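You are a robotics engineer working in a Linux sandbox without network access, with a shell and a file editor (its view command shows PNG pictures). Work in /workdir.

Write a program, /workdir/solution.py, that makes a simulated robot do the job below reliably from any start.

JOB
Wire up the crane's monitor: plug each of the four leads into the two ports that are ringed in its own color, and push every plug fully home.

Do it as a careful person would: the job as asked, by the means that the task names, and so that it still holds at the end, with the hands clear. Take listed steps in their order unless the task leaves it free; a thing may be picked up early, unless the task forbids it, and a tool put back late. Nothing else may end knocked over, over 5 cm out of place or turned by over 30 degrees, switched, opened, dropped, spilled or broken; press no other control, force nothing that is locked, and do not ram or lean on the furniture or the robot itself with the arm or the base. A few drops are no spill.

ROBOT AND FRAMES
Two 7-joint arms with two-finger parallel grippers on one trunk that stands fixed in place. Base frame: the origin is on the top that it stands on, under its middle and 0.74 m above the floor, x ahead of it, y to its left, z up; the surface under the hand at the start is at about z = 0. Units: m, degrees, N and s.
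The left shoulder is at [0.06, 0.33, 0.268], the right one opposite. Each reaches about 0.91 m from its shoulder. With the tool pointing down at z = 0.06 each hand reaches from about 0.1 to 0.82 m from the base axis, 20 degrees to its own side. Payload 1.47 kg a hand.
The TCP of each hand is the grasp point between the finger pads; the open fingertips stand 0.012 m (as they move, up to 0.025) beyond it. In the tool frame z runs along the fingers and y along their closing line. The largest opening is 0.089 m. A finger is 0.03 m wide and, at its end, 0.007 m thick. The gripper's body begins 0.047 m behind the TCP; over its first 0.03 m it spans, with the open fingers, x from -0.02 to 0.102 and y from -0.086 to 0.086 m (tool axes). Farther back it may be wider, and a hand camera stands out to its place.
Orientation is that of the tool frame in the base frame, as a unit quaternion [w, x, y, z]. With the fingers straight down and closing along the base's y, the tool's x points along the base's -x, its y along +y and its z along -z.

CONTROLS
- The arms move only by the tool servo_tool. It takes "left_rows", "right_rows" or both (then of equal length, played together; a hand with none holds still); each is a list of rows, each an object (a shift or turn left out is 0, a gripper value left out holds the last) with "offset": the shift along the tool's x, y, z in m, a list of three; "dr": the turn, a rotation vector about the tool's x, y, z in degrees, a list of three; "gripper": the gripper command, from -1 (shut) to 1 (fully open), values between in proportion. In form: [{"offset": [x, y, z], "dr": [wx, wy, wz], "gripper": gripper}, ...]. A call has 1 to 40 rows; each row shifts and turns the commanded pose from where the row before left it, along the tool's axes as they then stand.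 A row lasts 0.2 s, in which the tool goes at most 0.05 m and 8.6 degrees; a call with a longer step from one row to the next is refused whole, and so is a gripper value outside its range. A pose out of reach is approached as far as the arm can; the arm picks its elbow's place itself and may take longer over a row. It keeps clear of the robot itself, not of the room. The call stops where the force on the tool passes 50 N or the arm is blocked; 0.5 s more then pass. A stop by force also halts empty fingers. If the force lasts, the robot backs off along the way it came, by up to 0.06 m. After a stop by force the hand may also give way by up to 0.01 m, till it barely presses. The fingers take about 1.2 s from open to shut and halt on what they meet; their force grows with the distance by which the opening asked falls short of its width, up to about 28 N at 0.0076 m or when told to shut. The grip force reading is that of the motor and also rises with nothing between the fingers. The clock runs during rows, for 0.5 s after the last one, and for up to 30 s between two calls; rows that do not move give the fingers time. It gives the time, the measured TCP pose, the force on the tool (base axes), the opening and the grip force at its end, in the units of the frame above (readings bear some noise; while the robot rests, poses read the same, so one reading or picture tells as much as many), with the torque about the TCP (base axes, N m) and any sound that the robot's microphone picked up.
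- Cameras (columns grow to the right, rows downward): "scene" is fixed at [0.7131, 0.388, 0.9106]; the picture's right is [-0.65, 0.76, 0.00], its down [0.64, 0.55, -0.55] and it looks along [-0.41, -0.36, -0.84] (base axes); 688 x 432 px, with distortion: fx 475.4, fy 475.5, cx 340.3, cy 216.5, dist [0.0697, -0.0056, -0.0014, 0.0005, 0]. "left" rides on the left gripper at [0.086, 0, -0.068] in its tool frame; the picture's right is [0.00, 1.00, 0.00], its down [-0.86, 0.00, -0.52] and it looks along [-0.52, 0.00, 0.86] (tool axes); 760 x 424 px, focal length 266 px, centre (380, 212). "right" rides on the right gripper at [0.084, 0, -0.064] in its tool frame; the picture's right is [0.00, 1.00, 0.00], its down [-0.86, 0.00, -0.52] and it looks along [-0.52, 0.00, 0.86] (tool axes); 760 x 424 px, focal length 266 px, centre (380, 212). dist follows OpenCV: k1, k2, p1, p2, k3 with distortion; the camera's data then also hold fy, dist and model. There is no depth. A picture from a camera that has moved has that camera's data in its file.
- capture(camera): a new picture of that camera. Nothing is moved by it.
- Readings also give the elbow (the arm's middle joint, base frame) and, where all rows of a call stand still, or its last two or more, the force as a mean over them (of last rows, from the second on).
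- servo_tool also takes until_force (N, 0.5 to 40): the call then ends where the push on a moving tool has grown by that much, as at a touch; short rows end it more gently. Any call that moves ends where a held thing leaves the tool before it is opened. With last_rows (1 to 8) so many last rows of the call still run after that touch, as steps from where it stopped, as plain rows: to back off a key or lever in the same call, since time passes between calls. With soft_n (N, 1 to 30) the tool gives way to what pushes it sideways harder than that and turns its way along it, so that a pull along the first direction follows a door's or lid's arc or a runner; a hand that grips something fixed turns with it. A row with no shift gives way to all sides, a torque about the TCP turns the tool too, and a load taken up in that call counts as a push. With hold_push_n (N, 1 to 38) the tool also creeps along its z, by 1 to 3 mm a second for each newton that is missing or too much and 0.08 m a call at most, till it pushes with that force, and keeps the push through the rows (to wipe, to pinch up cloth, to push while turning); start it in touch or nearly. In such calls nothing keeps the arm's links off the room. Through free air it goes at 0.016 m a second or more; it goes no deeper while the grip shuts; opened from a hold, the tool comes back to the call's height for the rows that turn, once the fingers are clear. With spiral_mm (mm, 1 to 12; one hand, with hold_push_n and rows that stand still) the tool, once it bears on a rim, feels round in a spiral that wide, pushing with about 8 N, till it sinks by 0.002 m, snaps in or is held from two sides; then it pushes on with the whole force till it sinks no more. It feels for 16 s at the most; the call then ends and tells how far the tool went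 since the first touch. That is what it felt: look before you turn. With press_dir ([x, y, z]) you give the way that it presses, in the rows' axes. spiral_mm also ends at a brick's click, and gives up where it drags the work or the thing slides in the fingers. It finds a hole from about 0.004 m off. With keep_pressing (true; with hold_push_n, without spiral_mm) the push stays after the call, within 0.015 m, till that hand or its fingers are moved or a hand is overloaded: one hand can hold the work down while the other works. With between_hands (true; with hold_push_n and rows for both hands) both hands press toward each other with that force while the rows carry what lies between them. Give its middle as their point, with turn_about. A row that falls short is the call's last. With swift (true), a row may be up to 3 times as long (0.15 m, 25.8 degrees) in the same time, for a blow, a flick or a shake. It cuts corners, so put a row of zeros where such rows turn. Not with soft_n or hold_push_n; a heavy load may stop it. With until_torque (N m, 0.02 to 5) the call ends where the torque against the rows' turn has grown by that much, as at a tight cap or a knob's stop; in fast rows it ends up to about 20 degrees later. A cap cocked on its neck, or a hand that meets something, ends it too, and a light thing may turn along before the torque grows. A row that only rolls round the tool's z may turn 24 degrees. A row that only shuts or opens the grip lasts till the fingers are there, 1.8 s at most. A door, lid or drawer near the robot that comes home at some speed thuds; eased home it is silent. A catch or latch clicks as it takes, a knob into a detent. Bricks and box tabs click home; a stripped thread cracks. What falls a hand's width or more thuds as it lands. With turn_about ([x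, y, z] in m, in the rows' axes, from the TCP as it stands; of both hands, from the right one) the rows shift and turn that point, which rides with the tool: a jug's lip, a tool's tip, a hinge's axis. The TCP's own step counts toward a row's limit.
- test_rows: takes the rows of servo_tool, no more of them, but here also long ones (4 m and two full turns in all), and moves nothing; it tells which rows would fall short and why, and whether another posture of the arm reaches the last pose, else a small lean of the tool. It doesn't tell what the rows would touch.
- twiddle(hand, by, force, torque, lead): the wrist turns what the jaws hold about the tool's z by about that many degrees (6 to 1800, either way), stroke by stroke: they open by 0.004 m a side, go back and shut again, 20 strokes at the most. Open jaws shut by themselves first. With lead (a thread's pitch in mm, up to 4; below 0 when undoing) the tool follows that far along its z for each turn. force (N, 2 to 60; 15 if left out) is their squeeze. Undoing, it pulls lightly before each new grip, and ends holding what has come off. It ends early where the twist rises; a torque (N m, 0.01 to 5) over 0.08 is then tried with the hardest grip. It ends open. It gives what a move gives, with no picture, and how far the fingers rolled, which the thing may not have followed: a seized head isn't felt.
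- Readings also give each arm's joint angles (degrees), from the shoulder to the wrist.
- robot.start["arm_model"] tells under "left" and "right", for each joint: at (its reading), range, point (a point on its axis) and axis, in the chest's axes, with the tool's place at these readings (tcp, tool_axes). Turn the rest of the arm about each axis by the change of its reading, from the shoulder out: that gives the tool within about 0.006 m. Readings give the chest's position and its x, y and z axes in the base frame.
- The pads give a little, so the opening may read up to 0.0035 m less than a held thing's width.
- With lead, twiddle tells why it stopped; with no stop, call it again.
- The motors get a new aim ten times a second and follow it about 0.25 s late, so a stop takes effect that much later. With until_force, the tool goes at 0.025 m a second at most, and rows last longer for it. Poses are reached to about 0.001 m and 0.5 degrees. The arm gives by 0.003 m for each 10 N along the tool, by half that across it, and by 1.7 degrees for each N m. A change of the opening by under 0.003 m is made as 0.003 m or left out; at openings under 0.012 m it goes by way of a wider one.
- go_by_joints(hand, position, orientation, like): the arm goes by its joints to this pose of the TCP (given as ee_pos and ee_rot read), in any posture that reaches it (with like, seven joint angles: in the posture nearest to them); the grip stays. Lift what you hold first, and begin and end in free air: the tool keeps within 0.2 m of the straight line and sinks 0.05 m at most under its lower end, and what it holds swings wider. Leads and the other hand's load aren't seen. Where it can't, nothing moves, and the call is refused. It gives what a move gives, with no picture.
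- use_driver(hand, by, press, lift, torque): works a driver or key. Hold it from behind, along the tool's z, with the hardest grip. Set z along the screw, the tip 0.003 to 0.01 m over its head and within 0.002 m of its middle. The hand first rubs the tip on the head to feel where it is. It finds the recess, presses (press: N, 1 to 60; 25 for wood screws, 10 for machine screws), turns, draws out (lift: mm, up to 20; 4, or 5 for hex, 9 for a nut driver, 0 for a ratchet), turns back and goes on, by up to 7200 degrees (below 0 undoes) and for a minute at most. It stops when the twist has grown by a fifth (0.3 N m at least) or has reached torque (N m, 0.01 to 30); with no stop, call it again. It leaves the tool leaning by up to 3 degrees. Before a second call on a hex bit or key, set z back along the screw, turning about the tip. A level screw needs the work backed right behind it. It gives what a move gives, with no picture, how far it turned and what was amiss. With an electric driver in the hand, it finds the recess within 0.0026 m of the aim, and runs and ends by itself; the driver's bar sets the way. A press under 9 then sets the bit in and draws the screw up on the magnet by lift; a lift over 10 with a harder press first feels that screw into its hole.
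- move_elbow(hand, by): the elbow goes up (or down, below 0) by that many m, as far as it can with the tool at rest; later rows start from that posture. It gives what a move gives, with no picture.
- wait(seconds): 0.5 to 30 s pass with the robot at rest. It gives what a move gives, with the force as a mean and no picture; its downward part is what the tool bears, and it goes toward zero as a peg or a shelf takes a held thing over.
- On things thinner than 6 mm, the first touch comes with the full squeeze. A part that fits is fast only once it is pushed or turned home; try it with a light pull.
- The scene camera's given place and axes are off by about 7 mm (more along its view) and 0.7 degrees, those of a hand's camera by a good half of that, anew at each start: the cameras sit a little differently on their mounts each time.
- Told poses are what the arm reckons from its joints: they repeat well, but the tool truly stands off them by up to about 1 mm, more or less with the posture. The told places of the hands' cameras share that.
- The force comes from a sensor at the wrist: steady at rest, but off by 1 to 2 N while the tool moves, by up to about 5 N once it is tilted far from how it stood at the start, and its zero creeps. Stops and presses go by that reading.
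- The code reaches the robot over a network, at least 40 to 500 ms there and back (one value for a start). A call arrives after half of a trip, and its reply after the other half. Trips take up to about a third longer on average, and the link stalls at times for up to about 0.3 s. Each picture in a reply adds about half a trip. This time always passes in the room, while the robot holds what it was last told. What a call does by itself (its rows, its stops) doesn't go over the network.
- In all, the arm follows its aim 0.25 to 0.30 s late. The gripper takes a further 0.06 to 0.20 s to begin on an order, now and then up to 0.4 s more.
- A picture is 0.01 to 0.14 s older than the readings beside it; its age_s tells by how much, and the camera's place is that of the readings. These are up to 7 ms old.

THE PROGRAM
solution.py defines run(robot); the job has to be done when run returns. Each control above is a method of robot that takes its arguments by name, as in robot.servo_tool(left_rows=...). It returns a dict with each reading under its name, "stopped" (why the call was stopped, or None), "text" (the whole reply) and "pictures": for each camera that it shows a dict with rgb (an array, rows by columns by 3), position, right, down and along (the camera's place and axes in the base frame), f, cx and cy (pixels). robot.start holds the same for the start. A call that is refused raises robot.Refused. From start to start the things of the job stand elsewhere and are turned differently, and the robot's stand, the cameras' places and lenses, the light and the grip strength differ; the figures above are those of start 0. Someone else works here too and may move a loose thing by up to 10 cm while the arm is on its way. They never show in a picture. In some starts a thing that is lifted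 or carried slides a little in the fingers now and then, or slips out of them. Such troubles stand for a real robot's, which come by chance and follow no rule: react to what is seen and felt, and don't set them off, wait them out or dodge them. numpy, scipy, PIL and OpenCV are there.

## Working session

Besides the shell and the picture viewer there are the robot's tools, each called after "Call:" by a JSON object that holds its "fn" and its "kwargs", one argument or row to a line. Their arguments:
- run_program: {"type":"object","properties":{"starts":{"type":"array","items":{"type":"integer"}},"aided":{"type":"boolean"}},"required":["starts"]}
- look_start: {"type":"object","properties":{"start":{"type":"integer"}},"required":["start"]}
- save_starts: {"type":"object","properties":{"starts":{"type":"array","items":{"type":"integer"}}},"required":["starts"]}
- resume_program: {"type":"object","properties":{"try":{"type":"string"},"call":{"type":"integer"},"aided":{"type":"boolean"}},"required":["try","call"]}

Start 0 reads:
time: 0.0
left_ee_pos: [0.3641, 0.1447, 0.3604]
left_ee_rot: [0.0, 0.0, 1.0, 0.0]
left_contact_force: [0.0, 0.0, 0.0]
left_torque: [0.0, 0.0, 0.0]
left_gripper_width: 0.0888
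left_grasp_force: 0.0
left_joint angles: [70.4, -27.8, -29.2, 117.5, -13.2, 87.3, -135.3]
left_elbow: [0.0521, 0.4292, 0.5491]
right_ee_pos: [0.3615, -0.1515, 0.4008]
right_ee_rot: [0.0, 0.001, 1.0, 0.0]
right_contact_force: [0.0, 0.0, 0.0]
right_torque: [0.0, 0.0, 0.0]
right_gripper_width: 0.0888
right_grasp_force: 0.1
right_joint angles: [56.6, -24.6, -19.0, 110.7, -7.8, 92.6, -141.1]
right_elbow: [0.032, -0.4032, 0.5549]
chest position: [0.0, -0.0001, 0.2679]
chest axes: [[1.0, -0.0004, 0.0], [0.0004, 1.0, 0.0], [0.0, 0.0, 1.0]]
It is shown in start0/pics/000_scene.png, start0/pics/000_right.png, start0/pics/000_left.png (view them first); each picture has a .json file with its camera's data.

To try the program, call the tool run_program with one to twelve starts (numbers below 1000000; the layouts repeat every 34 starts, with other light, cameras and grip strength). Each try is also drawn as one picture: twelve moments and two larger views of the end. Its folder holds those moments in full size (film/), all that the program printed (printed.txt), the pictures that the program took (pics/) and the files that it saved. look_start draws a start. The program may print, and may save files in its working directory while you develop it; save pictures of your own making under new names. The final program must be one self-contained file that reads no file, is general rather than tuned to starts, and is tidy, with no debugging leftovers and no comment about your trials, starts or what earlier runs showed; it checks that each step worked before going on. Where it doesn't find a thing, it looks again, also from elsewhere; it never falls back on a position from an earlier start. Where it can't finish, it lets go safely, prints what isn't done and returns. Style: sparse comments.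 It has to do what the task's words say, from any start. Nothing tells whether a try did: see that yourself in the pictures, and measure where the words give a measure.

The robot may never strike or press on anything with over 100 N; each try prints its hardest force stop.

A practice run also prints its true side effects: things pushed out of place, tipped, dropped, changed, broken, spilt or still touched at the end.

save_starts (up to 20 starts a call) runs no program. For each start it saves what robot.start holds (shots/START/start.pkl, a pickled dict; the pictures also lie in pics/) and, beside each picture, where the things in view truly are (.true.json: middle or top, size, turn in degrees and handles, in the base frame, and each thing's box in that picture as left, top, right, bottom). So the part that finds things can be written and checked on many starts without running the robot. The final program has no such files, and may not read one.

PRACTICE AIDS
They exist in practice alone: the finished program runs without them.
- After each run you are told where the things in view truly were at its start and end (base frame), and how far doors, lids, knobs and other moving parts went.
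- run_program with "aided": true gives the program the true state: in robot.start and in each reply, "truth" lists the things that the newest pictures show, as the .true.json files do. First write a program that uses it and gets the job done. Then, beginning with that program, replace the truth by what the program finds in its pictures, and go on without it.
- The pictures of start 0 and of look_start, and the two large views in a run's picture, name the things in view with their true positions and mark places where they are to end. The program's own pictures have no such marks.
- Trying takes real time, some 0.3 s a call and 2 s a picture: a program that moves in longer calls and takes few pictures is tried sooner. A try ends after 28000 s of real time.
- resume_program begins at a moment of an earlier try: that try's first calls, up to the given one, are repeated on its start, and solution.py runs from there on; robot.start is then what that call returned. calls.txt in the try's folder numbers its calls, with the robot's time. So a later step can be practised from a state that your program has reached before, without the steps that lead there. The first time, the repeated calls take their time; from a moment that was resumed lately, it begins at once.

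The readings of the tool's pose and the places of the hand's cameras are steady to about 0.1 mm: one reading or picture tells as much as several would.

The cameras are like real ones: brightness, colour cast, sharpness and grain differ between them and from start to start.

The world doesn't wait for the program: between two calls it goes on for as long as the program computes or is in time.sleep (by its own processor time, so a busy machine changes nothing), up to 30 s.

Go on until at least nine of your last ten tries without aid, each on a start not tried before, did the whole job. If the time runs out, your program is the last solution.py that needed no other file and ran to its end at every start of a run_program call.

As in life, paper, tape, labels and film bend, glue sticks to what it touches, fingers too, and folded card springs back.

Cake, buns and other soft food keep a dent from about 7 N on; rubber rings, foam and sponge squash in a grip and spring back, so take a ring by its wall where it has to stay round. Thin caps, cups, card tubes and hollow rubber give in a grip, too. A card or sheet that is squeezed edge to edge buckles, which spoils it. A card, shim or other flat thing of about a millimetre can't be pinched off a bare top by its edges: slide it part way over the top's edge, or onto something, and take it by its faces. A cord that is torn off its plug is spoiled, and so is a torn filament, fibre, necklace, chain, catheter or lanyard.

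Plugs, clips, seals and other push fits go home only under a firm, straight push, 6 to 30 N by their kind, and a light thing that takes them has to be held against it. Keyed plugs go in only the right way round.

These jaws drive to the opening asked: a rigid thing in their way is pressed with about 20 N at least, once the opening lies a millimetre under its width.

```bash
cd /workdir; ls -laR . | head -50; cat start0/pics/*.json; nproc; free -g; python3 -c "import numpy, scipy, cv2, PIL; print(numpy.__version__, scipy.__version__, cv2.__version__, PIL.__version__)"; python3 --version
```

```text
.:
total 16
drwxr-xr-x  4 agent agent 4096 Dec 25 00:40 .
drwxr-xr-x 22 root  root  4096 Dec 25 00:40 ..
drwxr-xr-x  2 agent agent 4096 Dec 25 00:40 pics
drwxr-xr-x  3 agent agent 4096 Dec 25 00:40 start0

./pics:
total 8
drwxr-xr-x 2 agent agent 4096 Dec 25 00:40 .
drwxr-xr-x 4 agent agent 4096 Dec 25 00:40 ..

./start0:
total 12
drwxr-xr-x 3 agent agent 4096 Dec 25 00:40 .
drwxr-xr-x 4 agent agent 4096 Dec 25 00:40 ..
drwxr-xr-x 2 agent agent 4096 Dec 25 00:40 pics

./start0/pics:
total 1464
drwxr-xr-x 2 agent agent   4096 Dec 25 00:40 .
drwxr-xr-x 3 agent agent   4096 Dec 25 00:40 ..
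-rw-r--r-- 1 agent agent    195 Jan  1  1970 000_left.json
-rw-r--r-- 1 agent agent 459757 Jan  1  1970 000_left.png
-rw-r--r-- 1 agent agent    196 Jan  1  1970 000_right.json
-rw-r--r-- 1 agent agent 520970 Jan  1  1970 000_right.png
-rw-r--r-- 1 agent agent    275 Jan  1  1970 000_scene.json
-rw-r--r-- 1 agent agent 488845 Jan  1  1970 000_scene.png
{"position": [0.2776, 0.1445, 0.4278], "right": [0.0005, 1.0, 0.0004], "down": [0.8554, -0.0006, 0.5178], "along": [0.5179, 0.0001, -0.8554], "f": 266.1, "cx": 380.0, "cy": 212.0, "age_s": 0.028}{"position": [0.2783, -0.1497, 0.465], "right": [0.0015, 1.0, 0.0003], "down": [0.8552, -0.0015, 0.5183], "along": [0.5183, -0.0005, -0.8552], "f": 266.1, "cx": 380.0, "cy": 212.0, "age_s": 0.044}{"position": [0.7131, 0.388, 0.9106], "right": [-0.651, 0.7591, 0.0], "down": [0.6357, 0.5452, -0.5465], "along": [-0.4149, -0.3558, -0.8374], "f": 475.4, "cx": 340.3, "cy": 216.5, "fy": 475.5, "dist": [0.0697, -0.0056, -0.0014, 0.0005, 0], "model": "radial", "age_s": 0.021}2
               total        used        free      shared  buff/cache   available
Mem:               3           0           3           0           0           3
Swap:              0           0           0
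2.3.5 1.16.1 4.12.0 12.3.0
Python 3.13.15
```

View /workdir/start0/pics/000_scene.png

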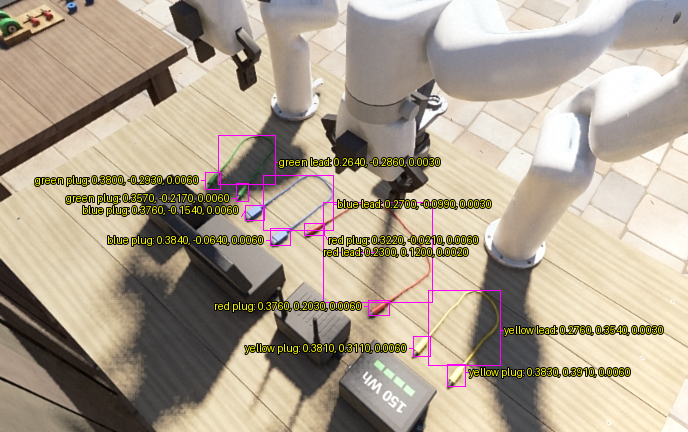

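View /workdir/start0/pics/000_right.png

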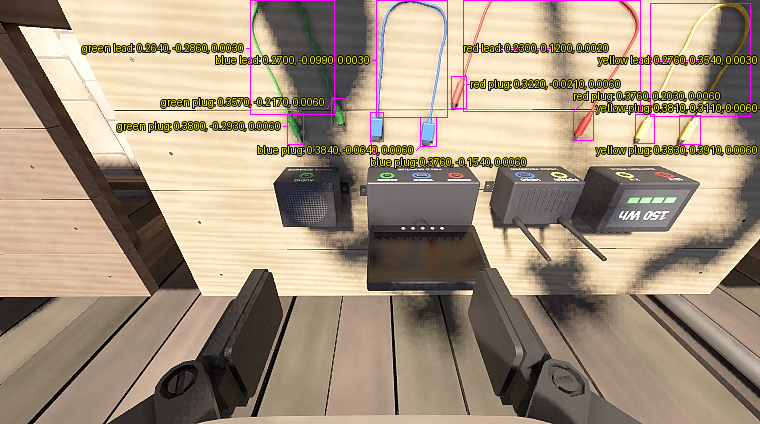

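View /workdir/start0/pics/000_left.png

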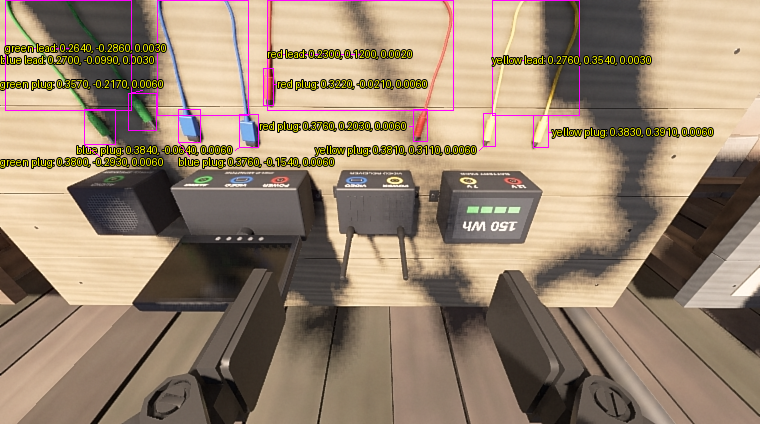

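Call:
{"fn": "save_starts", "kwargs": {
  "starts": [0,1,2,3,4,5,6,7,8,9,10,11,12,13,14,15,16,17,18,19]
}}

```text
shots/0: start.pkl, pics/000_scene.true.json, pics/000_right.true.json, pics/000_left.true.json
shots/1: start.pkl, pics/000_scene.true.json, pics/000_right.true.json, pics/000_left.true.json
shots/2: start.pkl, pics/000_scene.true.json, pics/000_right.true.json, pics/000_left.true.json
shots/3: start.pkl, pics/000_scene.true.json, pics/000_right.true.json, pics/000_left.true.json
shots/4: start.pkl, pics/000_scene.true.json, pics/000_right.true.json, pics/000_left.true.json
shots/5: start.pkl, pics/000_scene.true.json, pics/000_right.true.json, pics/000_left.true.json
shots/6: start.pkl, pics/000_scene.true.json, pics/000_right.true.json, pics/000_left.true.json
shots/7: start.pkl, pics/000_scene.true.json, pics/000_right.true.json, pics/000_left.true.json
shots/8: start.pkl, pics/000_scene.true.json, pics/000_right.true.json, pics/000_left.true.json
shots/9: start.pkl, pics/000_scene.true.json, pics/000_right.true.json, pics/000_left.true.json
shots/10: start.pkl, pics/000_scene.true.json, pics/000_right.true.json, pics/000_left.true.json
shots/11: start.pkl, pics/000_scene.true.json, pics/000_right.true.json, pics/000_left.true.json
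shots/12: start.pkl, pics/000_scene.true.json, pics/000_right.true.json, pics/000_left.true.json
shots/13: start.pkl, pics/000_scene.true.json, pics/000_right.true.json, pics/000_left.true.json
shots/14: start.pkl, pics/000_scene.true.json, pics/000_right.true.json, pics/000_left.true.json
shots/15: start.pkl, pics/000_scene.true.json, pics/000_right.true.json, pics/000_left.true.json
shots/16: start.pkl, pics/000_scene.true.json, pics/000_right.true.json, pics/000_left.true.json
shots/17: start.pkl, pics/000_scene.true.json, pics/000_right.true.json, pics/000_left.true.json
shots/18: start.pkl, pics/000_scene.true.json, pics/000_right.true.json, pics/000_left.true.json
shots/19: start.pkl, pics/000_scene.true.json, pics/000_right.true.json, pics/000_left.true.json
```

```bash
cd /workdir; ls shots/0 shots/0/pics; python3 -c "
import json
for t in json.load(open('shots/0/pics/000_left.true.json')): print(t)
" ; cat shots/0/pics/000_scene.true.json | head -c 3000; python3 -c "
import pickle
s=pickle.load(open('shots/0/start.pkl','rb'))
for k,v in s.items():
    if k=='pictures':
        for c,p in v.items(): print(c,{a:(b if a!='rgb' else b.shape) for a,b in p.items()})
    else: print(k,repr(v)[:3000])
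"
```

```text
shots/0:
pics
start.pkl

shots/0/pics:
000_left.json
000_left.png
000_left.true.json
000_right.json
000_right.png
000_right.true.json
000_scene.json
000_scene.png
000_scene.true.json
time_s
things
{"time_s": 0.0, "things": [{"name": "yellow lead", "centre": [0.276, 0.354, 0.003], "corners": [[0.358, 0.312, 0.006], [0.361, 0.392, 0.006], [0.228, 0.389, 0.002], [0.216, 0.325, 0.002]], "top_z": 0.006, "box": [428, 290, 500, 365]}, {"name": "yellow plug", "centre": [0.383, 0.391, 0.006], "size": [0.012, 0.012, 0.05], "yaw": -92.0, "tilt": 90, "foot_top_z": [0.0, 0.012], "box": [447, 364, 465, 386]}, {"name": "yellow plug", "centre": [0.381, 0.311, 0.006], "size": [0.012, 0.012, 0.05], "yaw": -92.0, "tilt": 90, "foot_top_z": [0.0, 0.012], "box": [413, 336, 430, 356]}, {"name": "red lead", "centre": [0.23, 0.12, 0.002], "corners": [[0.3, -0.015, 0.006], [0.353, 0.208, 0.006], [0.23, 0.229, 0.002], [0.185, 0.024, 0.002]], "top_z": 0.006, "box": [323, 202, 432, 302]}, {"name": "red plug", "centre": [0.376, 0.203, 0.006], "size": [0.012, 0.012, 0.05], "yaw": -103.0, "tilt": 90, "foot_top_z": [0.0, 0.012], "box": [368, 300, 389, 315]}, {"name": "red plug", "centre": [0.322, -0.021, 0.006], "size": [0.012, 0.012, 0.05], "yaw": -103.0, "tilt": 90, "foot_top_z": [0.0, 0.012], "box": [304, 223, 324, 235]}, {"name": "blue lead", "centre": [0.27, -0.099, 0.003], "corners": [[0.354, -0.152, 0.006], [0.362, -0.062, 0.006], [0.217, -0.057, 0.002], [0.212, -0.131, 0.002]], "top_z": 0.006, "box": [263, 175, 333, 230]}, {"name": "blue plug", "centre": [0.384, -0.064, 0.006], "size": [0.021, 0.012, 0.049], "yaw": -95.0, "tilt": 90, "foot_top_z": [0.0, 0.012], "box": [270, 228, 290, 245]}, {"name": "blue plug", "centre": [0.376, -0.154, 0.006], "size": [0.021, 0.012, 0.049], "yaw":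 -95.0, "tilt": 90, "foot_top_z": [0.0, 0.012], "box": [245, 205, 264, 220]}, {"name": "green lead", "centre": [0.264, -0.286, 0.003], "corners": [[0.227, -0.332, 0.002], [0.356, -0.301, 0.006], [0.333, -0.224, 0.006], [0.2, -0.274, 0.002]], "top_z": 0.006, "box": [218, 135, 275, 184]}, {"name": "green plug", "centre": [0.357, -0.217, 0.006], "size": [0.012, 0.012, 0.054], "yaw": -74.0, "tilt": 90, "foot_top_z": [0.0, 0.012], "box": [236, 183, 248, 201]}, {"name": "green plug", "centre": [0.38, -0.293, 0.006], "size": [0.012, 0.012, 0.054], "yaw": -74.0, "tilt": 90, "foot_top_z": [0.0, 0.012], "box": [205, 172, 220, 189]}]}stopped None
text 'time: 0.0\nleft_ee_pos: [0.3641, 0.1447, 0.3604]\nleft_ee_rot: [0.0, 0.0, 1.0, 0.0]\nleft_contact_force: [0.0, 0.0, 0.0]\nleft_torque: [0.0, 0.0, 0.0]\nleft_gripper_width: 0.0888\nleft_grasp_force: 0.0\nleft_joint angles: [70.4, -27.8, -29.2, 117.5, -13.2, 87.3, -135.3]\nleft_elbow: [0.0521, 0.4292, 0.5491]\nright_ee_pos: [0.3615, -0.1515, 0.4008]\nright_ee_rot: [0.0, 0.001, 1.0, 0.0]\nright_contact_force: [0.0, 0.0, 0.0]\nright_torque: [0.0, 0.0, 0.0]\nright_gripper_width: 0.0888\nright_grasp_force: 0.1\nright_joint angles: [56.6, -24.6, -19.0, 110.7, -7.8, 92.6, -141.1]\nright_elbow: [0.032, -0.4032, 0.5549]\nchest position: [0.0, -0.0001, 0.2679]\nchest axes: [[1.0, -0.0004, 0.0], [0.0004, 1.0, 0.0], [0.0, 0.0, 1.0]]'
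time 0.0
left_ee_pos [0.3641, 0.1447, 0.3604]
left_ee_rot [0.0, 0.0, 1.0, 0.0]
left_contact_force [0.0, 0.0, 0.0]
left_torque [0.0, 0.0, 0.0]
left_gripper_width 0.0888
left_grasp_force 0.0
left_joint angles [70.4, -27.8, -29.2, 117.5, -13.2, 87.3, -135.3]
left_elbow [0.0521, 0.4292, 0.5491]
right_ee_pos [0.3615, -0.1515, 0.4008]
right_ee_rot [0.0, 0.001, 1.0, 0.0]
right_contact_force [0.0, 0.0, 0.0]
right_torque [0.0, 0.0, 0.0]
right_gripper_width 0.0888
right_grasp_force 0.1
right_joint angles [56.6, -24.6, -19.0, 110.7, -7.8, 92.6, -141.1]
right_elbow [0.032, -0.4032, 0.5549]
chest position [0.0, -0.0001, 0.2679]
chest axes [[1.0, -0.0004, 0.0], [0.0004, 1.0, 0.0], [0.0, 0.0, 1.0]]
scene {'position': array([0.7131, 0.388 , 0.9106]), 'right': array([-0.651 ,  0.7591,  0.    ]), 'down': array([ 0.6357,  0.5452, -0.5465]), 'along': array([-0.4149, -0.3558, -0.8374]), 'f': 475.4, 'cx': 340.3, 'cy': 216.5, 'fy': 475.5, 'dist': array([ 0.0697, -0.0056, -0.0014,  0.0005,  0.    ]), 'model': 'radial', 'age_s': 0.021, 'rgb': (432, 688, 3)}
right {'position': array([ 0.2783, -0.1497,  0.465 ]), 'right': array([1.5e-03, 1.0e+00, 3.0e-04]), 'down': array([ 0.8552, -0.0015,  0.5183]), 'along': array([ 5.183e-01, -5.000e-04, -8.552e-01]), 'f': 266.1, 'cx': 380.0, 'cy': 212.0, 'age_s': 0.044, 'rgb': (424, 760, 3)}
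left {'position': array([0.2776, 0.1445, 0.4278]), 'right': array([5.e-04, 1.e+00, 4.e-04]), 'down': array([ 8.554e-01, -6.000e-04,  5.178e-01]), 'along': array([ 5.179e-01,  1.000e-04, -8.554e-01]), 'f': 266.1, 'cx': 380.0, 'cy': 212.0, 'age_s': 0.028, 'rgb': (424, 760, 3)}
arm_model {'left': {'at': [70.36, -27.77, -29.19, 117.54, -13.16, 87.25, -135.29], 'range': [[-175.0, 175.0], [-116.0, 118.0], [-175.0, 175.0], [-3.0, 181.0], [-175.0, 175.0], [-95.0, 178.0], [-175.0, 175.0]], 'point': [[0.06, 0.33, 0.0], [0.06, 0.33, 0.0], [0.0141, 0.4586, 0.2593], [0.0519, 0.429, 0.2806], [0.31, 0.1983, 0.3394], [0.31, 0.1983, 0.3394], [0.364, 0.1449, 0.2424]], 'axis': [[0.0, 0.0, -1.0], [0.9418, 0.3361, 0.0], [0.1566, -0.4388, -0.8848], [0.6772, 0.6999, -0.2273], [-0.7099, 0.7026, 0.0484], [0.7034, 0.7108, 0.0002], [0.0002, -0.0004, 1.0]], 'slides': [False, False, False, False, False, False, False], 'tcp': [0.364, 0.145, 0.0926], 'tool_axes': [[-1.0, -0.0002, 0.0002], [-0.0002, 1.0, 0.0004], [-0.0002, 0.0004, -1.0]]}, 'right': {'at': [56.62, -24.57, -18.99, 110.73, -7.79, 92.61, -141.06], 'range': [[-175.0, 175.0], [-116.0, 118.0], [-175.0, 175.0], [-3.0, 181.0], [-175.0, 175.0], [-95.0, 178.0], [-175.0, 175.0]], 'point': [[0.06, -0.33, 0.0], [0.06, -0.33, 0.0], [-0.007, -0.4317, 0.2665], [0.0321, -0.4034, 0.2871], [0.3023, -0.1991, 0.3796], [0.3023, -0.1991, 0.3796], [0.3615, -0.1513, 0.2826]], 'axis': [[0.0, 0.0, 1.0], [-0.8351, 0.5502, 0.0], [-0.2288, -0.3472, 0.9095], [-0.6268, 0.7674, 0.1353], [0.7776, 0.627, 0.0458], [-0.6277, 0.7785, 0.0], [0.0002, 0.0001, -1.0]], 'slides': [False, False, False, False, False, False, False], 'tcp': [0.3615, -0.1513, 0.1328], 'tool_axes': [[-1.0, 0.001, -0.0002], [0.001, 1.0, 0.0001], [0.0002, 0.0001, -1.0]]}}
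```

```bash
cd /workdir; python3 -c "
import json
for s in range(20):
    seen=set()
    print('start',s)
    for c in ['scene','left','right']:
        for t in json.load(open(f'shots/{s}/pics/000_{c}.true.json'))['things']:
            k=(t['name'],tuple(t.get('centre',[])))
            if k in seen: continue
            seen.add(k)
            if s<4 or 'lead' not in t['name']: print('  ',t['name'],t.get('centre'),t.get('size'),t.get('yaw'),t.get('tilt'),{k:v for k,v in t.items() if k not in ('name','centre','size','yaw','tilt','box','foot_top_z','corners','top_z')})
" | cut -c1-110
python3 -c "
from PIL import Image
for g in range(4):
    im=Image.new('RGB',(1520,424*3))
    for i in range(6):
        s=g*6+i
        if s>=20: break
        im.paste(Image.open(f'shots/{s}/pics/000_left.png'),((i%2)*760,(i//2)*424))
    im.save(f'/tmp/m{g}.png')
"
```

```text
start 0
   yellow lead [0.276, 0.354, 0.003] None None None {}
   yellow plug [0.383, 0.391, 0.006] [0.012, 0.012, 0.05] -92.0 90 {}
   yellow plug [0.381, 0.311, 0.006] [0.012, 0.012, 0.05] -92.0 90 {}
   red lead [0.23, 0.12, 0.002] None None None {}
   red plug [0.376, 0.203, 0.006] [0.012, 0.012, 0.05] -103.0 90 {}
   red plug [0.322, -0.021, 0.006] [0.012, 0.012, 0.05] -103.0 90 {}
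   blue lead [0.27, -0.099, 0.003] None None None {}
   blue plug [0.384, -0.064, 0.006] [0.021, 0.012, 0.049] -95.0 90 {}
   blue plug [0.376, -0.154, 0.006] [0.021, 0.012, 0.049] -95.0 90 {}
   green lead [0.264, -0.286, 0.003] None None None {}
   green plug [0.357, -0.217, 0.006] [0.012, 0.012, 0.054] -74.0 90 {}
   green plug [0.38, -0.293, 0.006] [0.012, 0.012, 0.054] -74.0 90 {}
start 1
   yellow lead [0.306, 0.497, 0.003] None None None {}
   yellow plug [0.415, 0.53, 0.006] [0.012, 0.012, 0.05] -94.0 90 {}
   yellow plug [0.41, 0.451, 0.006] [0.012, 0.012, 0.05] -94.0 90 {}
   red lead [0.28, 0.159, 0.002] None None None {}
   red plug [0.403, 0.273, 0.006] [0.012, 0.012, 0.05] -91.0 90 {}
   red plug [0.401, 0.043, 0.006] [0.012, 0.012, 0.05] -91.0 90 {}
   blue lead [0.251, -0.031, 0.003] None None None {}
   blue plug [0.367, -0.006, 0.006] [0.021, 0.012, 0.049] -100.0 90 {}
   blue plug [0.352, -0.094, 0.006] [0.021, 0.012, 0.049] -100.0 90 {}
   green lead [0.315, -0.221, 0.003] None None None {}
   green plug [0.414, -0.16, 0.006] [0.012, 0.012, 0.054] -78.0 90 {}
   green plug [0.43, -0.239, 0.006] [0.012, 0.012, 0.054] -78.0 90 {}
start 2
   yellow lead [0.224, 0.413, 0.003] None None None {}
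   yellow plug [0.334, 0.385, 0.006] [0.012, 0.012, 0.05] -125.0 90 {}
   yellow plug [0.289, 0.32, 0.006] [0.012, 0.012, 0.05] -125.0 90 {}
   red lead [0.244, 0.137, 0.002] None None None {}
   red plug [0.394, 0.21, 0.006] [0.012, 0.012, 0.05] -107.0 90 {}
   red plug [0.325, -0.01, 0.006] [0.012, 0.012, 0.05] -108.0 90 {}
   blue lead [0.266, -0.192, 0.003] None None None {}
   blue plug [0.339, -0.098, 0.006] [0.021, 0.012, 0.049] -60.0 90 {}
   blue plug [0.384, -0.177, 0.006] [0.021, 0.012, 0.049] -60.0 90 {}
   green lead [0.314, -0.382, 0.003] None None None {}
   green plug [0.393, -0.297, 0.006] [0.012, 0.012, 0.054] -63.0 90 {}
   green plug [0.429, -0.368, 0.006] [0.012, 0.012, 0.054] -63.0 90 {}
start 3
   yellow lead [0.289, 0.291, 0.003] None None None {}
   yellow plug [0.385, 0.354, 0.006] [0.012, 0.012, 0.05] -77.0 90 {}
   yellow plug [0.402, 0.275, 0.006] [0.012, 0.012, 0.05] -78.0 90 {}
   red lead [0.293, 0.07, 0.005] None None None {}
   red plug [0.422, 0.147, 0.006] [0.012, 0.012, 0.05] -97.0 90 {}
   red plug [0.395, -0.082, 0.006] [0.012, 0.012, 0.05] -97.0 90 {}
   blue lead [0.246, -0.167, 0.004] None None None {}
   blue plug [0.306, -0.066, 0.006] [0.021, 0.012, 0.049] -54.0 90 {}
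   blue plug [0.362, -0.137, 0.006] [0.021, 0.012, 0.049] -55.0 90 {}
   green lead [0.246, -0.216, 0.003] None None None {}
   green plug [0.359, -0.185, 0.007] [0.012, 0.012, 0.054] -94.0 88 {}
   green plug [0.349, -0.265, 0.006] [0.012, 0.012, 0.054] -96.0 90 {}
start 4
   yellow plug [0.414, 0.384, 0.006] [0.012, 0.012, 0.05] -113.0 90 {}
   yellow plug [0.383, 0.31, 0.006] [0.012, 0.012, 0.05] -113.0 90 {}
   red plug [0.411, 0.201, 0.006] [0.012, 0.012, 0.05] -121.0 90 {}
   red plug [0.293, 0.003, 0.006] [0.012, 0.012, 0.05] -121.0 90 {}
   blue plug [0.364, -0.045, 0.006] [0.021, 0.012, 0.049] -118.0 90 {}
   blue plug [0.321, -0.124, 0.006] [0.021, 0.012, 0.049] -118.0 90 {}
   green plug [0.346, -0.264, 0.006] [0.012, 0.012, 0.054] -70.0 90 {}
   green plug [0.373, -0.34, 0.006] [0.012, 0.012, 0.054] -70.0 90 {}
start 5
   yellow plug [0.286, 0.338, 0.006] [0.012, 0.012, 0.05] -59.0 90 {}
   yellow plug [0.327, 0.27, 0.006] [0.012, 0.012, 0.05] -59.0 90 {}
   red plug [0.266, 0.174, 0.006] [0.012, 0.012, 0.05] -66.0 90 {}
   red plug [0.354, -0.034, 0.006] [0.012, 0.012, 0.05] -76.0 90 {}
   blue plug [0.415, -0.143, 0.006] [0.021, 0.012, 0.049] -105.0 90 {}
   blue plug [0.377, -0.224, 0.006] [0.021, 0.012, 0.049] -114.0 90 {}
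   green plug [0.394, -0.339, 0.006] [0.012, 0.012, 0.054] -61.0 90 {}
   green plug [0.433, -0.409, 0.006] [0.012, 0.012, 0.054] -61.0 90 {}
start 6
   yellow plug [0.297, 0.231, 0.006] [0.012, 0.012, 0.05] -84.0 90 {}
   yellow plug [0.305, 0.151, 0.006] [0.012, 0.012, 0.05] -84.0 90 {}
   red plug [0.409, 0.182, 0.006] [0.012, 0.012, 0.05] -113.0 90 {}
   red plug [0.318, -0.029, 0.006] [0.012, 0.012, 0.05] -113.0 90 {}
   blue plug [0.357, -0.107, 0.006] [0.021, 0.012, 0.049] -86.0 90 {}
   blue plug [0.363, -0.197, 0.006] [0.021, 0.012, 0.049] -86.0 90 {}
   green plug [0.417, -0.274, 0.006] [0.012, 0.012, 0.054] -98.0 90 {}
   green plug [0.406, -0.353, 0.006] [0.012, 0.012, 0.054] -98.0 90 {}
start 7
   yellow plug [0.387, 0.269, 0.006] [0.012, 0.012, 0.05] -71.0 90 {}
   yellow plug [0.414, 0.193, 0.006] [0.012, 0.012, 0.05] -71.0 90 {}
   red plug [0.294, 0.205, 0.006] [0.012, 0.012, 0.05] -54.0 90 {}
   red plug [0.43, 0.02, 0.006] [0.012, 0.012, 0.05] -54.0 90 {}
   blue plug [0.362, -0.053, 0.006] [0.021, 0.012, 0.049] -93.0 90 {}
   blue plug [0.357, -0.143, 0.006] [0.021, 0.012, 0.049] -93.0 90 {}
   green plug [0.312, -0.249, 0.006] [0.012, 0.012, 0.054] -69.0 90 {}
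   green plug [0.34, -0.324, 0.006] [0.012, 0.012, 0.054] -69.0 90 {}
start 8
   yellow plug [0.388, 0.373, 0.006] [0.012, 0.012, 0.05] -117.0 90 {}
   yellow plug [0.352, 0.302, 0.006] [0.012, 0.012, 0.05] -117.0 90 {}
   red plug [0.294, 0.246, 0.006] [0.012, 0.012, 0.05] -60.0 90 {}
   red plug [0.407, 0.046, 0.006] [0.012, 0.012, 0.05] -60.0 90 {}
   blue plug [0.35, -0.047, 0.006] [0.021, 0.012, 0.049] -100.0 90 {}
   blue plug [0.334, -0.136, 0.006] [0.021, 0.012, 0.049] -100.0 90 {}
   green plug [0.369, -0.213, 0.006] [0.012, 0.012, 0.054] -88.0 90 {}
   green plug [0.371, -0.293, 0.006] [0.012, 0.012, 0.054] -88.0 90 {}
start 9
   yellow plug [0.375, 0.354, 0.006] [0.012, 0.012, 0.05] -125.0 90 {}
   yellow plug [0.329, 0.289, 0.006] [0.012, 0.012, 0.05] -125.0 90 {}
   red plug [0.39, 0.212, 0.006] [0.012, 0.012, 0.05] -110.0 90 {}
   red plug [0.312, -0.005, 0.006] [0.012, 0.012, 0.05] -110.0 90 {}
   blue plug [0.38, -0.093, 0.006] [0.021, 0.012, 0.049] -123.0 90 {}
   blue plug [0.332, -0.169, 0.006] [0.021, 0.012, 0.049] -123.0 90 {}
   green plug [0.352, -0.235, 0.006] [0.012, 0.012, 0.054] -71.0 90 {}
   green plug [0.379, -0.311, 0.006] [0.012, 0.012, 0.054] -71.0 90 {}
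start 10
   yellow plug [0.359, 0.375, 0.006] [0.012, 0.012, 0.05] -68.0 90 {}
   yellow plug [0.389, 0.301, 0.006] [0.012, 0.012, 0.05] -68.0 90 {}
   red plug [0.253, 0.21, 0.006] [0.012, 0.012, 0.05] -63.0 90 {}
   red plug [0.354, 0.005, 0.006] [0.012, 0.012, 0.05] -64.0 90 {}
   blue plug [0.408, -0.074, 0.006] [0.021, 0.012, 0.049] -105.0 90 {}
   blue plug [0.396, -0.154, 0.006] [0.021, 0.012, 0.049] -100.0 90 {}
   green plug [0.353, -0.22, 0.006] [0.012, 0.012, 0.054] -126.0 90 {}
   green plug [0.306, -0.285, 0.006] [0.012, 0.012, 0.054] -126.0 90 {}
start 11
   yellow plug [0.4, 0.267, 0.006] [0.012, 0.012, 0.05] -75.0 90 {}
   yellow plug [0.421, 0.19, 0.006] [0.012, 0.012, 0.05] -75.0 90 {}
   red plug [0.354, 0.149, 0.006] [0.012, 0.012, 0.05] -79.0 90 {}
   red plug [0.397, -0.077, 0.006] [0.012, 0.012, 0.05] -79.0 90 {}
   blue plug [0.32, -0.104, 0.006] [0.021, 0.012, 0.049] -56.0 90 {}
   blue plug [0.37, -0.179, 0.006] [0.021, 0.012, 0.049] -56.0 90 {}
   green plug [0.419, -0.301, 0.006] [0.012, 0.012, 0.054] -79.0 90 {}
   green plug [0.434, -0.379, 0.006] [0.012, 0.012, 0.054] -79.0 90 {}
start 12
   yellow plug [0.405, 0.382, 0.006] [0.012, 0.012, 0.05] -92.0 90 {}
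   yellow plug [0.402, 0.303, 0.006] [0.012, 0.012, 0.05] -92.0 90 {}
   red plug [0.376, 0.185, 0.006] [0.012, 0.012, 0.05] -111.0 90 {}
   red plug [0.295, -0.031, 0.007] [0.012, 0.012, 0.05] -111.0 88 {}
   blue plug [0.393, -0.069, 0.006] [0.021, 0.012, 0.049] -117.0 90 {}
   blue plug [0.352, -0.149, 0.006] [0.021, 0.012, 0.049] -117.0 90 {}
   green plug [0.382, -0.214, 0.006] [0.012, 0.012, 0.054] -77.0 90 {}
   green plug [0.4, -0.292, 0.006] [0.012, 0.012, 0.054] -77.0 90 {}
start 13
   yellow plug [0.328, 0.476, 0.006] [0.012, 0.012, 0.05] -113.0 90 {}
   yellow plug [0.297, 0.402, 0.006] [0.012, 0.012, 0.05] -113.0 90 {}
   red plug [0.331, 0.247, 0.006] [0.012, 0.012, 0.05] -90.0 90 {}
   red plug [0.314, 0.01, 0.006] [0.012, 0.012, 0.05] -93.0 89 {}
   blue plug [0.39, 0.057, 0.006] [0.021, 0.012, 0.049] -79.0 90 {}
   blue plug [0.413, -0.03, 0.006] [0.021, 0.012, 0.049] -81.0 90 {}
   green plug [0.393, -0.161, 0.006] [0.012, 0.012, 0.054] -108.0 90 {}
   green plug [0.368, -0.237, 0.006] [0.012, 0.012, 0.054] -108.0 90 {}
start 14
   yellow plug [0.412, 0.358, 0.006] [0.012, 0.012, 0.05] -99.0 90 {}
   yellow plug [0.399, 0.279, 0.006] [0.012, 0.012, 0.05] -99.0 90 {}
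   red plug [0.376, 0.237, 0.006] [0.012, 0.012, 0.05] -96.0 90 {}
   red plug [0.352, 0.008, 0.006] [0.012, 0.012, 0.05] -96.0 90 {}
   blue plug [0.382, -0.059, 0.006] [0.021, 0.012, 0.049] -81.0 90 {}
   blue plug [0.396, -0.148, 0.006] [0.021, 0.012, 0.049] -85.0 90 {}
   green plug [0.413, -0.257, 0.006] [0.012, 0.012, 0.054] -125.0 90 {}
   green plug [0.366, -0.322, 0.006] [0.012, 0.012, 0.054] -125.0 90 {}
start 15
   yellow plug [0.285, 0.258, 0.007] [0.012, 0.012, 0.05] -68.0 88 {}
   yellow plug [0.31, 0.178, 0.006] [0.012, 0.012, 0.05] -68.0 90 {}
   red plug [0.391, 0.198, 0.006] [0.012, 0.012, 0.05] -113.0 90 {}
   red plug [0.302, -0.015, 0.006] [0.012, 0.012, 0.05] -111.0 90 {}
   blue plug [0.399, -0.063, 0.006] [0.021, 0.012, 0.049] -79.0 90 {}
   blue plug [0.416, -0.151, 0.006] [0.021, 0.012, 0.049] -79.0 90 {}
   green plug [0.295, -0.119, 0.007] [0.012, 0.012, 0.054] -62.0 88 {}
   green plug [0.332, -0.189, 0.006] [0.012, 0.012, 0.054] -63.0 90 {}
start 16
   yellow plug [0.398, 0.38, 0.006] [0.012, 0.012, 0.05] -118.0 90 {}
   yellow plug [0.361, 0.31, 0.006] [0.012, 0.012, 0.05] -118.0 90 {}
   red plug [0.362, 0.166, 0.006] [0.012, 0.012, 0.05] -121.0 90 {}
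   red plug [0.242, -0.031, 0.006] [0.012, 0.012, 0.05] -121.0 90 {}
   blue plug [0.377, -0.085, 0.006] [0.021, 0.012, 0.049] -103.0 90 {}
   blue plug [0.356, -0.172, 0.006] [0.021, 0.012, 0.049] -103.0 90 {}
   green plug [0.37, -0.22, 0.006] [0.012, 0.012, 0.054] -71.0 90 {}
   green plug [0.396, -0.295, 0.006] [0.012, 0.012, 0.054] -71.0 90 {}
start 17
   yellow plug [0.329, 0.278, 0.006] [0.012, 0.012, 0.05] -97.0 90 {}
   yellow plug [0.319, 0.199, 0.006] [0.012, 0.012, 0.05] -97.0 90 {}
   red plug [0.272, 0.109, 0.006] [0.012, 0.012, 0.05] -97.0 90 {}
   red plug [0.242, -0.122, 0.006] [0.012, 0.012, 0.05] -97.0 89 {}
   blue plug [0.389, -0.099, 0.006] [0.021, 0.012, 0.049] -88.0 90 {}
   blue plug [0.392, -0.189, 0.006] [0.021, 0.012, 0.049] -88.0 90 {}
   green plug [0.404, -0.281, 0.006] [0.012, 0.012, 0.054] -64.0 90 {}
   green plug [0.439, -0.353, 0.006] [0.012, 0.012, 0.054] -64.0 90 {}
start 18
   yellow plug [0.332, 0.405, 0.006] [0.012, 0.012, 0.05] -104.0 90 {}
   yellow plug [0.313, 0.327, 0.006] [0.012, 0.012, 0.05] -104.0 90 {}
   red plug [0.384, 0.26, 0.006] [0.012, 0.012, 0.05] -96.0 90 {}
   red plug [0.358, 0.032, 0.006] [0.012, 0.012, 0.05] -96.0 90 {}
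   blue plug [0.339, -0.048, 0.006] [0.021, 0.012, 0.049] -78.0 90 {}
   blue plug [0.359, -0.136, 0.006] [0.021, 0.012, 0.049] -78.0 90 {}
   green plug [0.396, -0.22, 0.006] [0.012, 0.012, 0.054] -70.0 90 {}
   green plug [0.423, -0.296, 0.006] [0.012, 0.012, 0.054] -70.0 90 {}
start 19
   yellow plug [0.423, 0.406, 0.006] [0.012, 0.012, 0.05] -93.0 90 {}
   yellow plug [0.42, 0.326, 0.006] [0.012, 0.012, 0.05] -93.0 90 {}
   red plug [0.323, 0.188, 0.006] [0.012, 0.012, 0.05] -99.0 90 {}
   red plug [0.287, -0.039, 0.006] [0.012, 0.012, 0.05] -99.0 90 {}
   blue plug [0.386, -0.044, 0.006] [0.021, 0.012, 0.049] -79.0 90 {}
   blue plug [0.402, -0.133, 0.006] [0.021, 0.012, 0.049] -79.0 90 {}
   green plug [0.274, -0.134, 0.007] [0.012, 0.012, 0.054] -69.0 88 {}
   green plug [0.3, -0.208, 0.006] [0.012, 0.012, 0.054] -70.0 90 {}
```

View /tmp/m0.png

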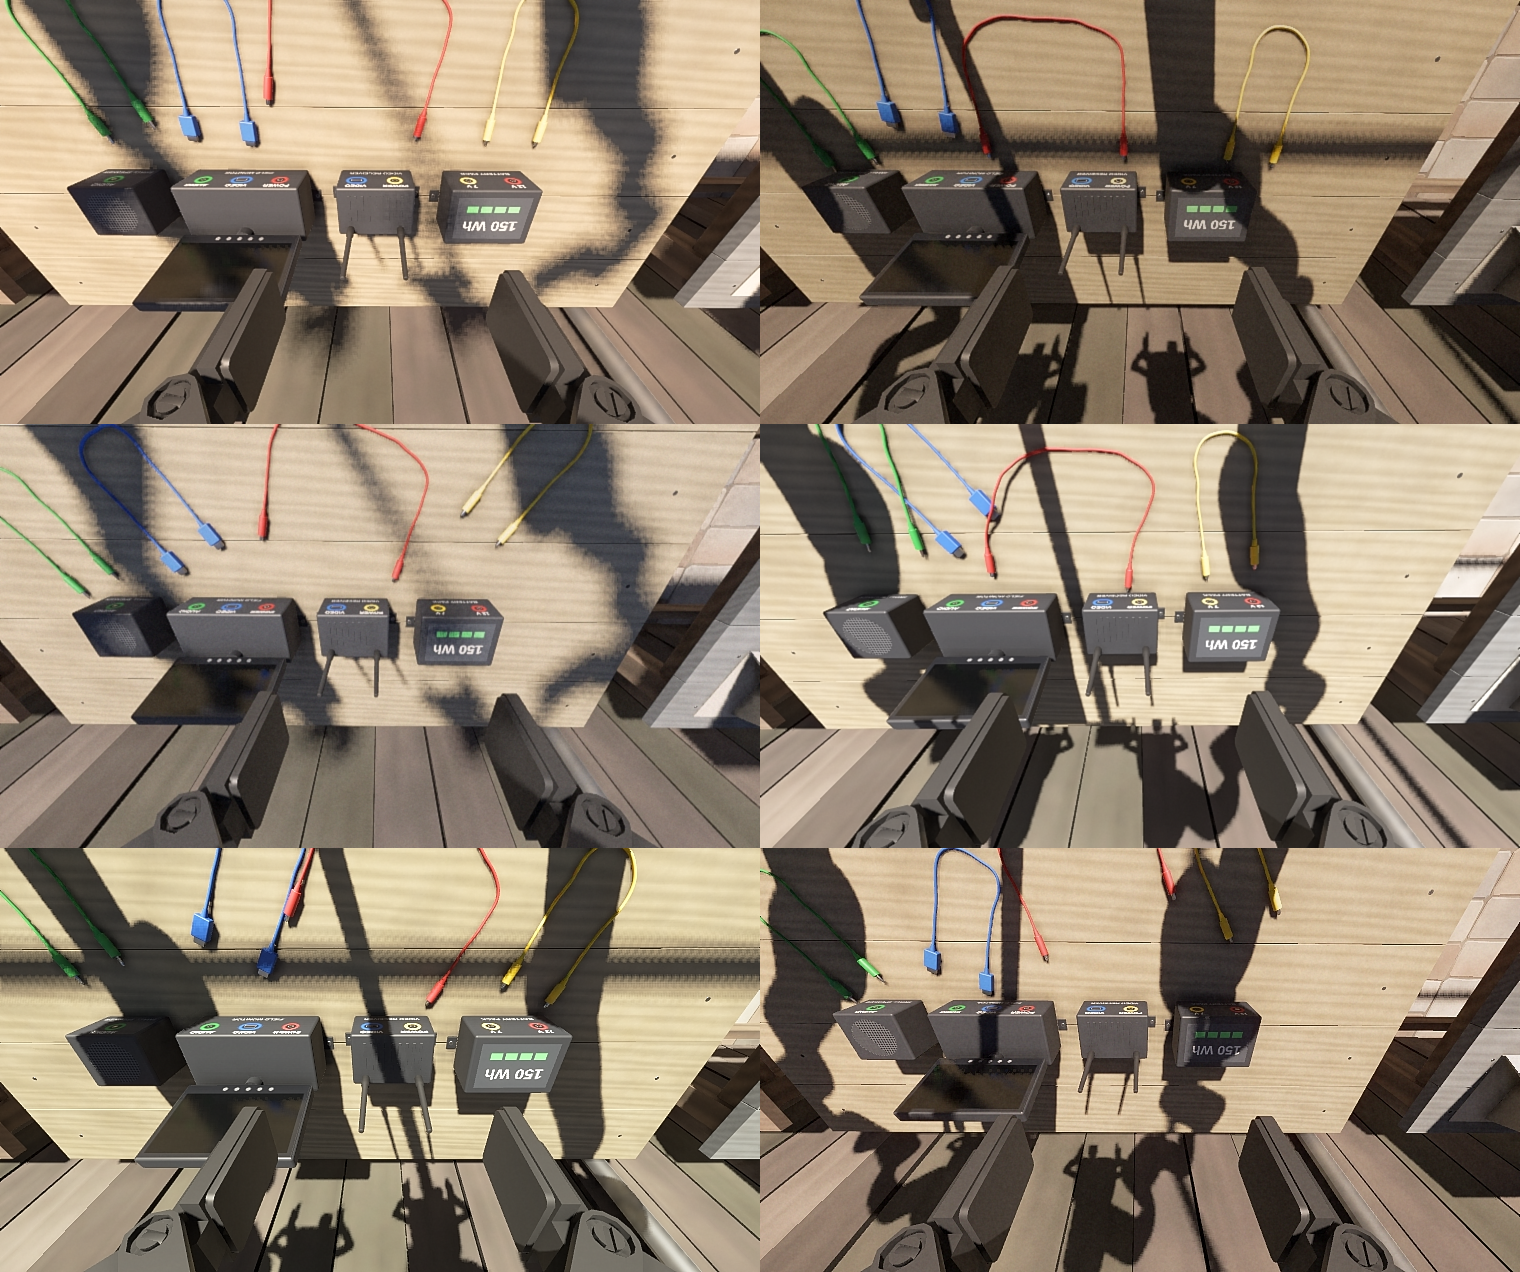

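```bash
cd /workdir; python3 -c "
from PIL import Image
im=Image.new('RGB',(1520,424*3))
for i,s in enumerate([6,12,13,15,17,19]):
    im.paste(Image.open(f'shots/{s}/pics/000_right.png'),((i%2)*760,(i//2)*424))
im.save(f'/tmp/m.png')
"
python3 -c "
import pickle
for s in range(20):
    d=pickle.load(open(f'/workdir/shots/{s}/start.pkl','rb'))
    print(s,d['left_ee_pos'],d['right_ee_pos'],d['left_ee_rot'],d['chest position'],d['pictures']['left']['f'],d['pictures']['right']['f'],d['pictures']['left']['position']-d['left_ee_pos'],d['pictures']['right']['position']-d['right_ee_pos'], d['pictures']['scene']['position'], d['arm_model']['left']['point'][0])
"
```

```text
0 [0.3641, 0.1447, 0.3604] [0.3615, -0.1515, 0.4008] [0.0, 0.0, 1.0, 0.0] [0.0, -0.0001, 0.2679] 266.1 266.1 [-0.0865 -0.0002  0.0674] [-0.0832  0.0018  0.0642] [0.7131 0.388  0.9106] [0.06, 0.33, 0.0]
1 [0.3559, 0.2956, 0.3764] [0.3192, -0.0304, 0.4066] [0.0, 0.001, 1.0, 0.0] [0.0001, 0.0002, 0.2682] 266.1 266.1 [-0.087   0.0003  0.0667] [-0.0858 -0.0016  0.0684] [-0.2014  0.4803  0.9181] [0.06, 0.33, 0.0]
2 [0.3463, 0.1826, 0.3928] [0.3547, -0.1654, 0.3793] [0.001, 0.001, 1.0, 0.0] [0.0, 0.0001, 0.268] 266.1 266.1 [-0.0867  0.      0.0668] [-0.0846  0.0008  0.0685] [0.3761 0.8044 0.6706] [0.06, 0.33, 0.0]
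3 [0.3582, 0.159, 0.3816] [0.3651, -0.1424, 0.3742] [-0.001, -0.001, 1.0, 0.0] [0.0, -0.0001, 0.2679] 266.1 266.1 [-0.0864  0.0003  0.0668] [-0.0884 -0.0005  0.0685] [0.0268 0.8408 0.3966] [0.06, 0.33, 0.0]
4 [0.3736, 0.1176, 0.3406] [0.3673, -0.1355, 0.4075] [0.0, 0.0, 1.0, 0.0] [-0.0001, -0.0, 0.268] 266.1 266.1 [-0.0867 -0.0001  0.0666] [-0.0843  0.0002  0.0683] [ 0.3081 -0.7573  0.6788] [0.06, 0.33, 0.0]
5 [0.3698, 0.1272, 0.4204] [0.3312, -0.2093, 0.3758] [0.0, 0.001, 1.0, 0.0] [0.0001, -0.0001, 0.2677] 266.1 266.1 [-0.0865 -0.0002  0.0667] [-0.0861  0.0019  0.0683] [0.2805 0.7515 0.6717] [0.06, 0.33, 0.0]
6 [0.3771, 0.1038, 0.3963] [0.3228, -0.2218, 0.3697] [0.0, 0.001, 1.0, 0.0] [-0.0, 0.0, 0.2679] 266.1 266.1 [-0.0862 -0.0001  0.0665] [-0.086   0.0018  0.0681] [0.1901 0.7069 0.6706] [0.06, 0.33, 0.0]
7 [0.3714, 0.1244, 0.3418] [0.3459, -0.1833, 0.4428] [0.002, 0.002, 1.0, 0.0] [-0.0001, 0.0001, 0.2681] 266.1 266.1 [-0.0872  0.0007  0.0661] [-0.0879 -0.0016  0.0688] [0.1852 0.6187 0.8369] [0.06, 0.33, 0.0]
8 [0.3628, 0.1481, 0.3919] [0.3675, -0.1348, 0.3733] [0.001, -0.001, 1.0, 0.001] [-0.0001, -0.0003, 0.2679] 266.1 266.1 [-8.69e-02  1.00e-04  6.66e-02] [-0.0863 -0.002   0.0685] [ 0.5352 -0.63    0.7313] [0.06, 0.33, 0.0]
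9 [0.3497, 0.1757, 0.4184] [0.3662, -0.1389, 0.4066] [0.0, 0.001, 1.0, 0.001] [-0.0001, 0.0001, 0.2681] 266.1 266.1 [-0.0866  0.0004  0.067 ] [-0.0881 -0.0015  0.0684] [0.5504 0.5006 0.9013] [0.06, 0.33, 0.0]
10 [0.3671, 0.1367, 0.3506] [0.369, -0.1321, 0.3795] [0.0, 0.0, 1.0, 0.0] [-0.0001, 0.0001, 0.2679] 266.1 266.1 [-0.0865  0.0002  0.0669] [-0.088  -0.0009  0.0683] [0.6197 0.5519 0.8519] [0.06, 0.33, 0.0]
11 [0.3721, 0.1205, 0.3763] [0.3717, -0.1229, 0.4176] [0.0, 0.001, 1.0, 0.0] [0.0002, 0.0001, 0.2679] 266.1 266.1 [-0.0865  0.0001  0.067 ] [-0.0878  0.0011  0.0681] [0.0096 0.8058 0.4177] [0.06, 0.33, 0.0]
12 [0.3558, 0.1636, 0.3918] [0.3475, -0.1808, 0.4172] [0.0, -0.002, 1.0, 0.0] [0.0, -0.0001, 0.268] 266.1 266.1 [-0.0861 -0.0002  0.067 ] [-0.0886  0.      0.0681] [ 0.4149 -0.7056  0.6614] [0.06, 0.33, 0.0]
13 [0.3128, 0.236, 0.3983] [0.3174, -0.0435, 0.4131] [0.0, 0.0, 1.0, 0.0] [0.0001, -0.0001, 0.2681] 266.1 266.1 [-0.0867  0.0004  0.0665] [-0.0881 -0.0003  0.0682] [ 0.5946 -0.3365  0.9379] [0.06, 0.33, 0.0]
14 [0.354, 0.1689, 0.346] [0.3712, -0.1256, 0.405] [-0.001, -0.001, 1.0, -0.001] [-0.0, 0.0004, 0.2681] 266.1 266.1 [-0.0864  0.0001  0.0668] [-0.0878 -0.0009  0.0682] [0.539  0.673  0.7579] [0.06, 0.33, 0.0]
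15 [0.3635, 0.1451, 0.4258] [0.3582, -0.1577, 0.3861] [0.0, 0.001, 1.0, 0.0] [-0.0001, 0.0, 0.2679] 266.1 266.1 [-0.0863  0.      0.0669] [-0.0866  0.0015  0.0681] [ 0.209  -0.7672  0.5361] [0.06, 0.33, 0.0]
16 [0.3715, 0.1251, 0.3636] [0.3548, -0.1642, 0.4017] [-0.002, -0.003, 1.0, -0.001] [-0.0001, 0.0002, 0.2679] 266.1 266.1 [-0.0866 -0.0003  0.067 ] [-0.0857 -0.002   0.0685] [0.2902 0.6791 0.8323] [0.06, 0.33, 0.0]
17 [0.3488, 0.1774, 0.4121] [0.3427, -0.1886, 0.4049] [0.0, 0.001, 1.0, 0.0] [0.0001, 0.0, 0.2681] 266.1 266.1 [-0.0865  0.      0.0666] [-0.0854  0.0019  0.0686] [0.0298 0.8119 0.4247] [0.06, 0.33, 0.0]
18 [0.3528, 0.1702, 0.4172] [0.3851, -0.0733, 0.3372] [-0.001, -0.002, 1.0, -0.001] [0.0, -0.0001, 0.268] 266.1 266.1 [-0.0864 -0.0003  0.0671] [-0.0872  0.0017  0.0683] [0.1685 0.9199 1.0878] [0.06, 0.33, 0.0]
19 [0.3639, 0.1443, 0.398] [0.3723, -0.123, 0.3636] [0.0, 0.0, 1.0, -0.001] [0.0001, -0.0, 0.2678] 266.1 266.1 [-8.62e-02  1.00e-04  6.66e-02] [-0.0886  0.0007  0.0683] [ 0.1515 -0.8137  0.3673] [0.06, 0.33, 0.0]
```

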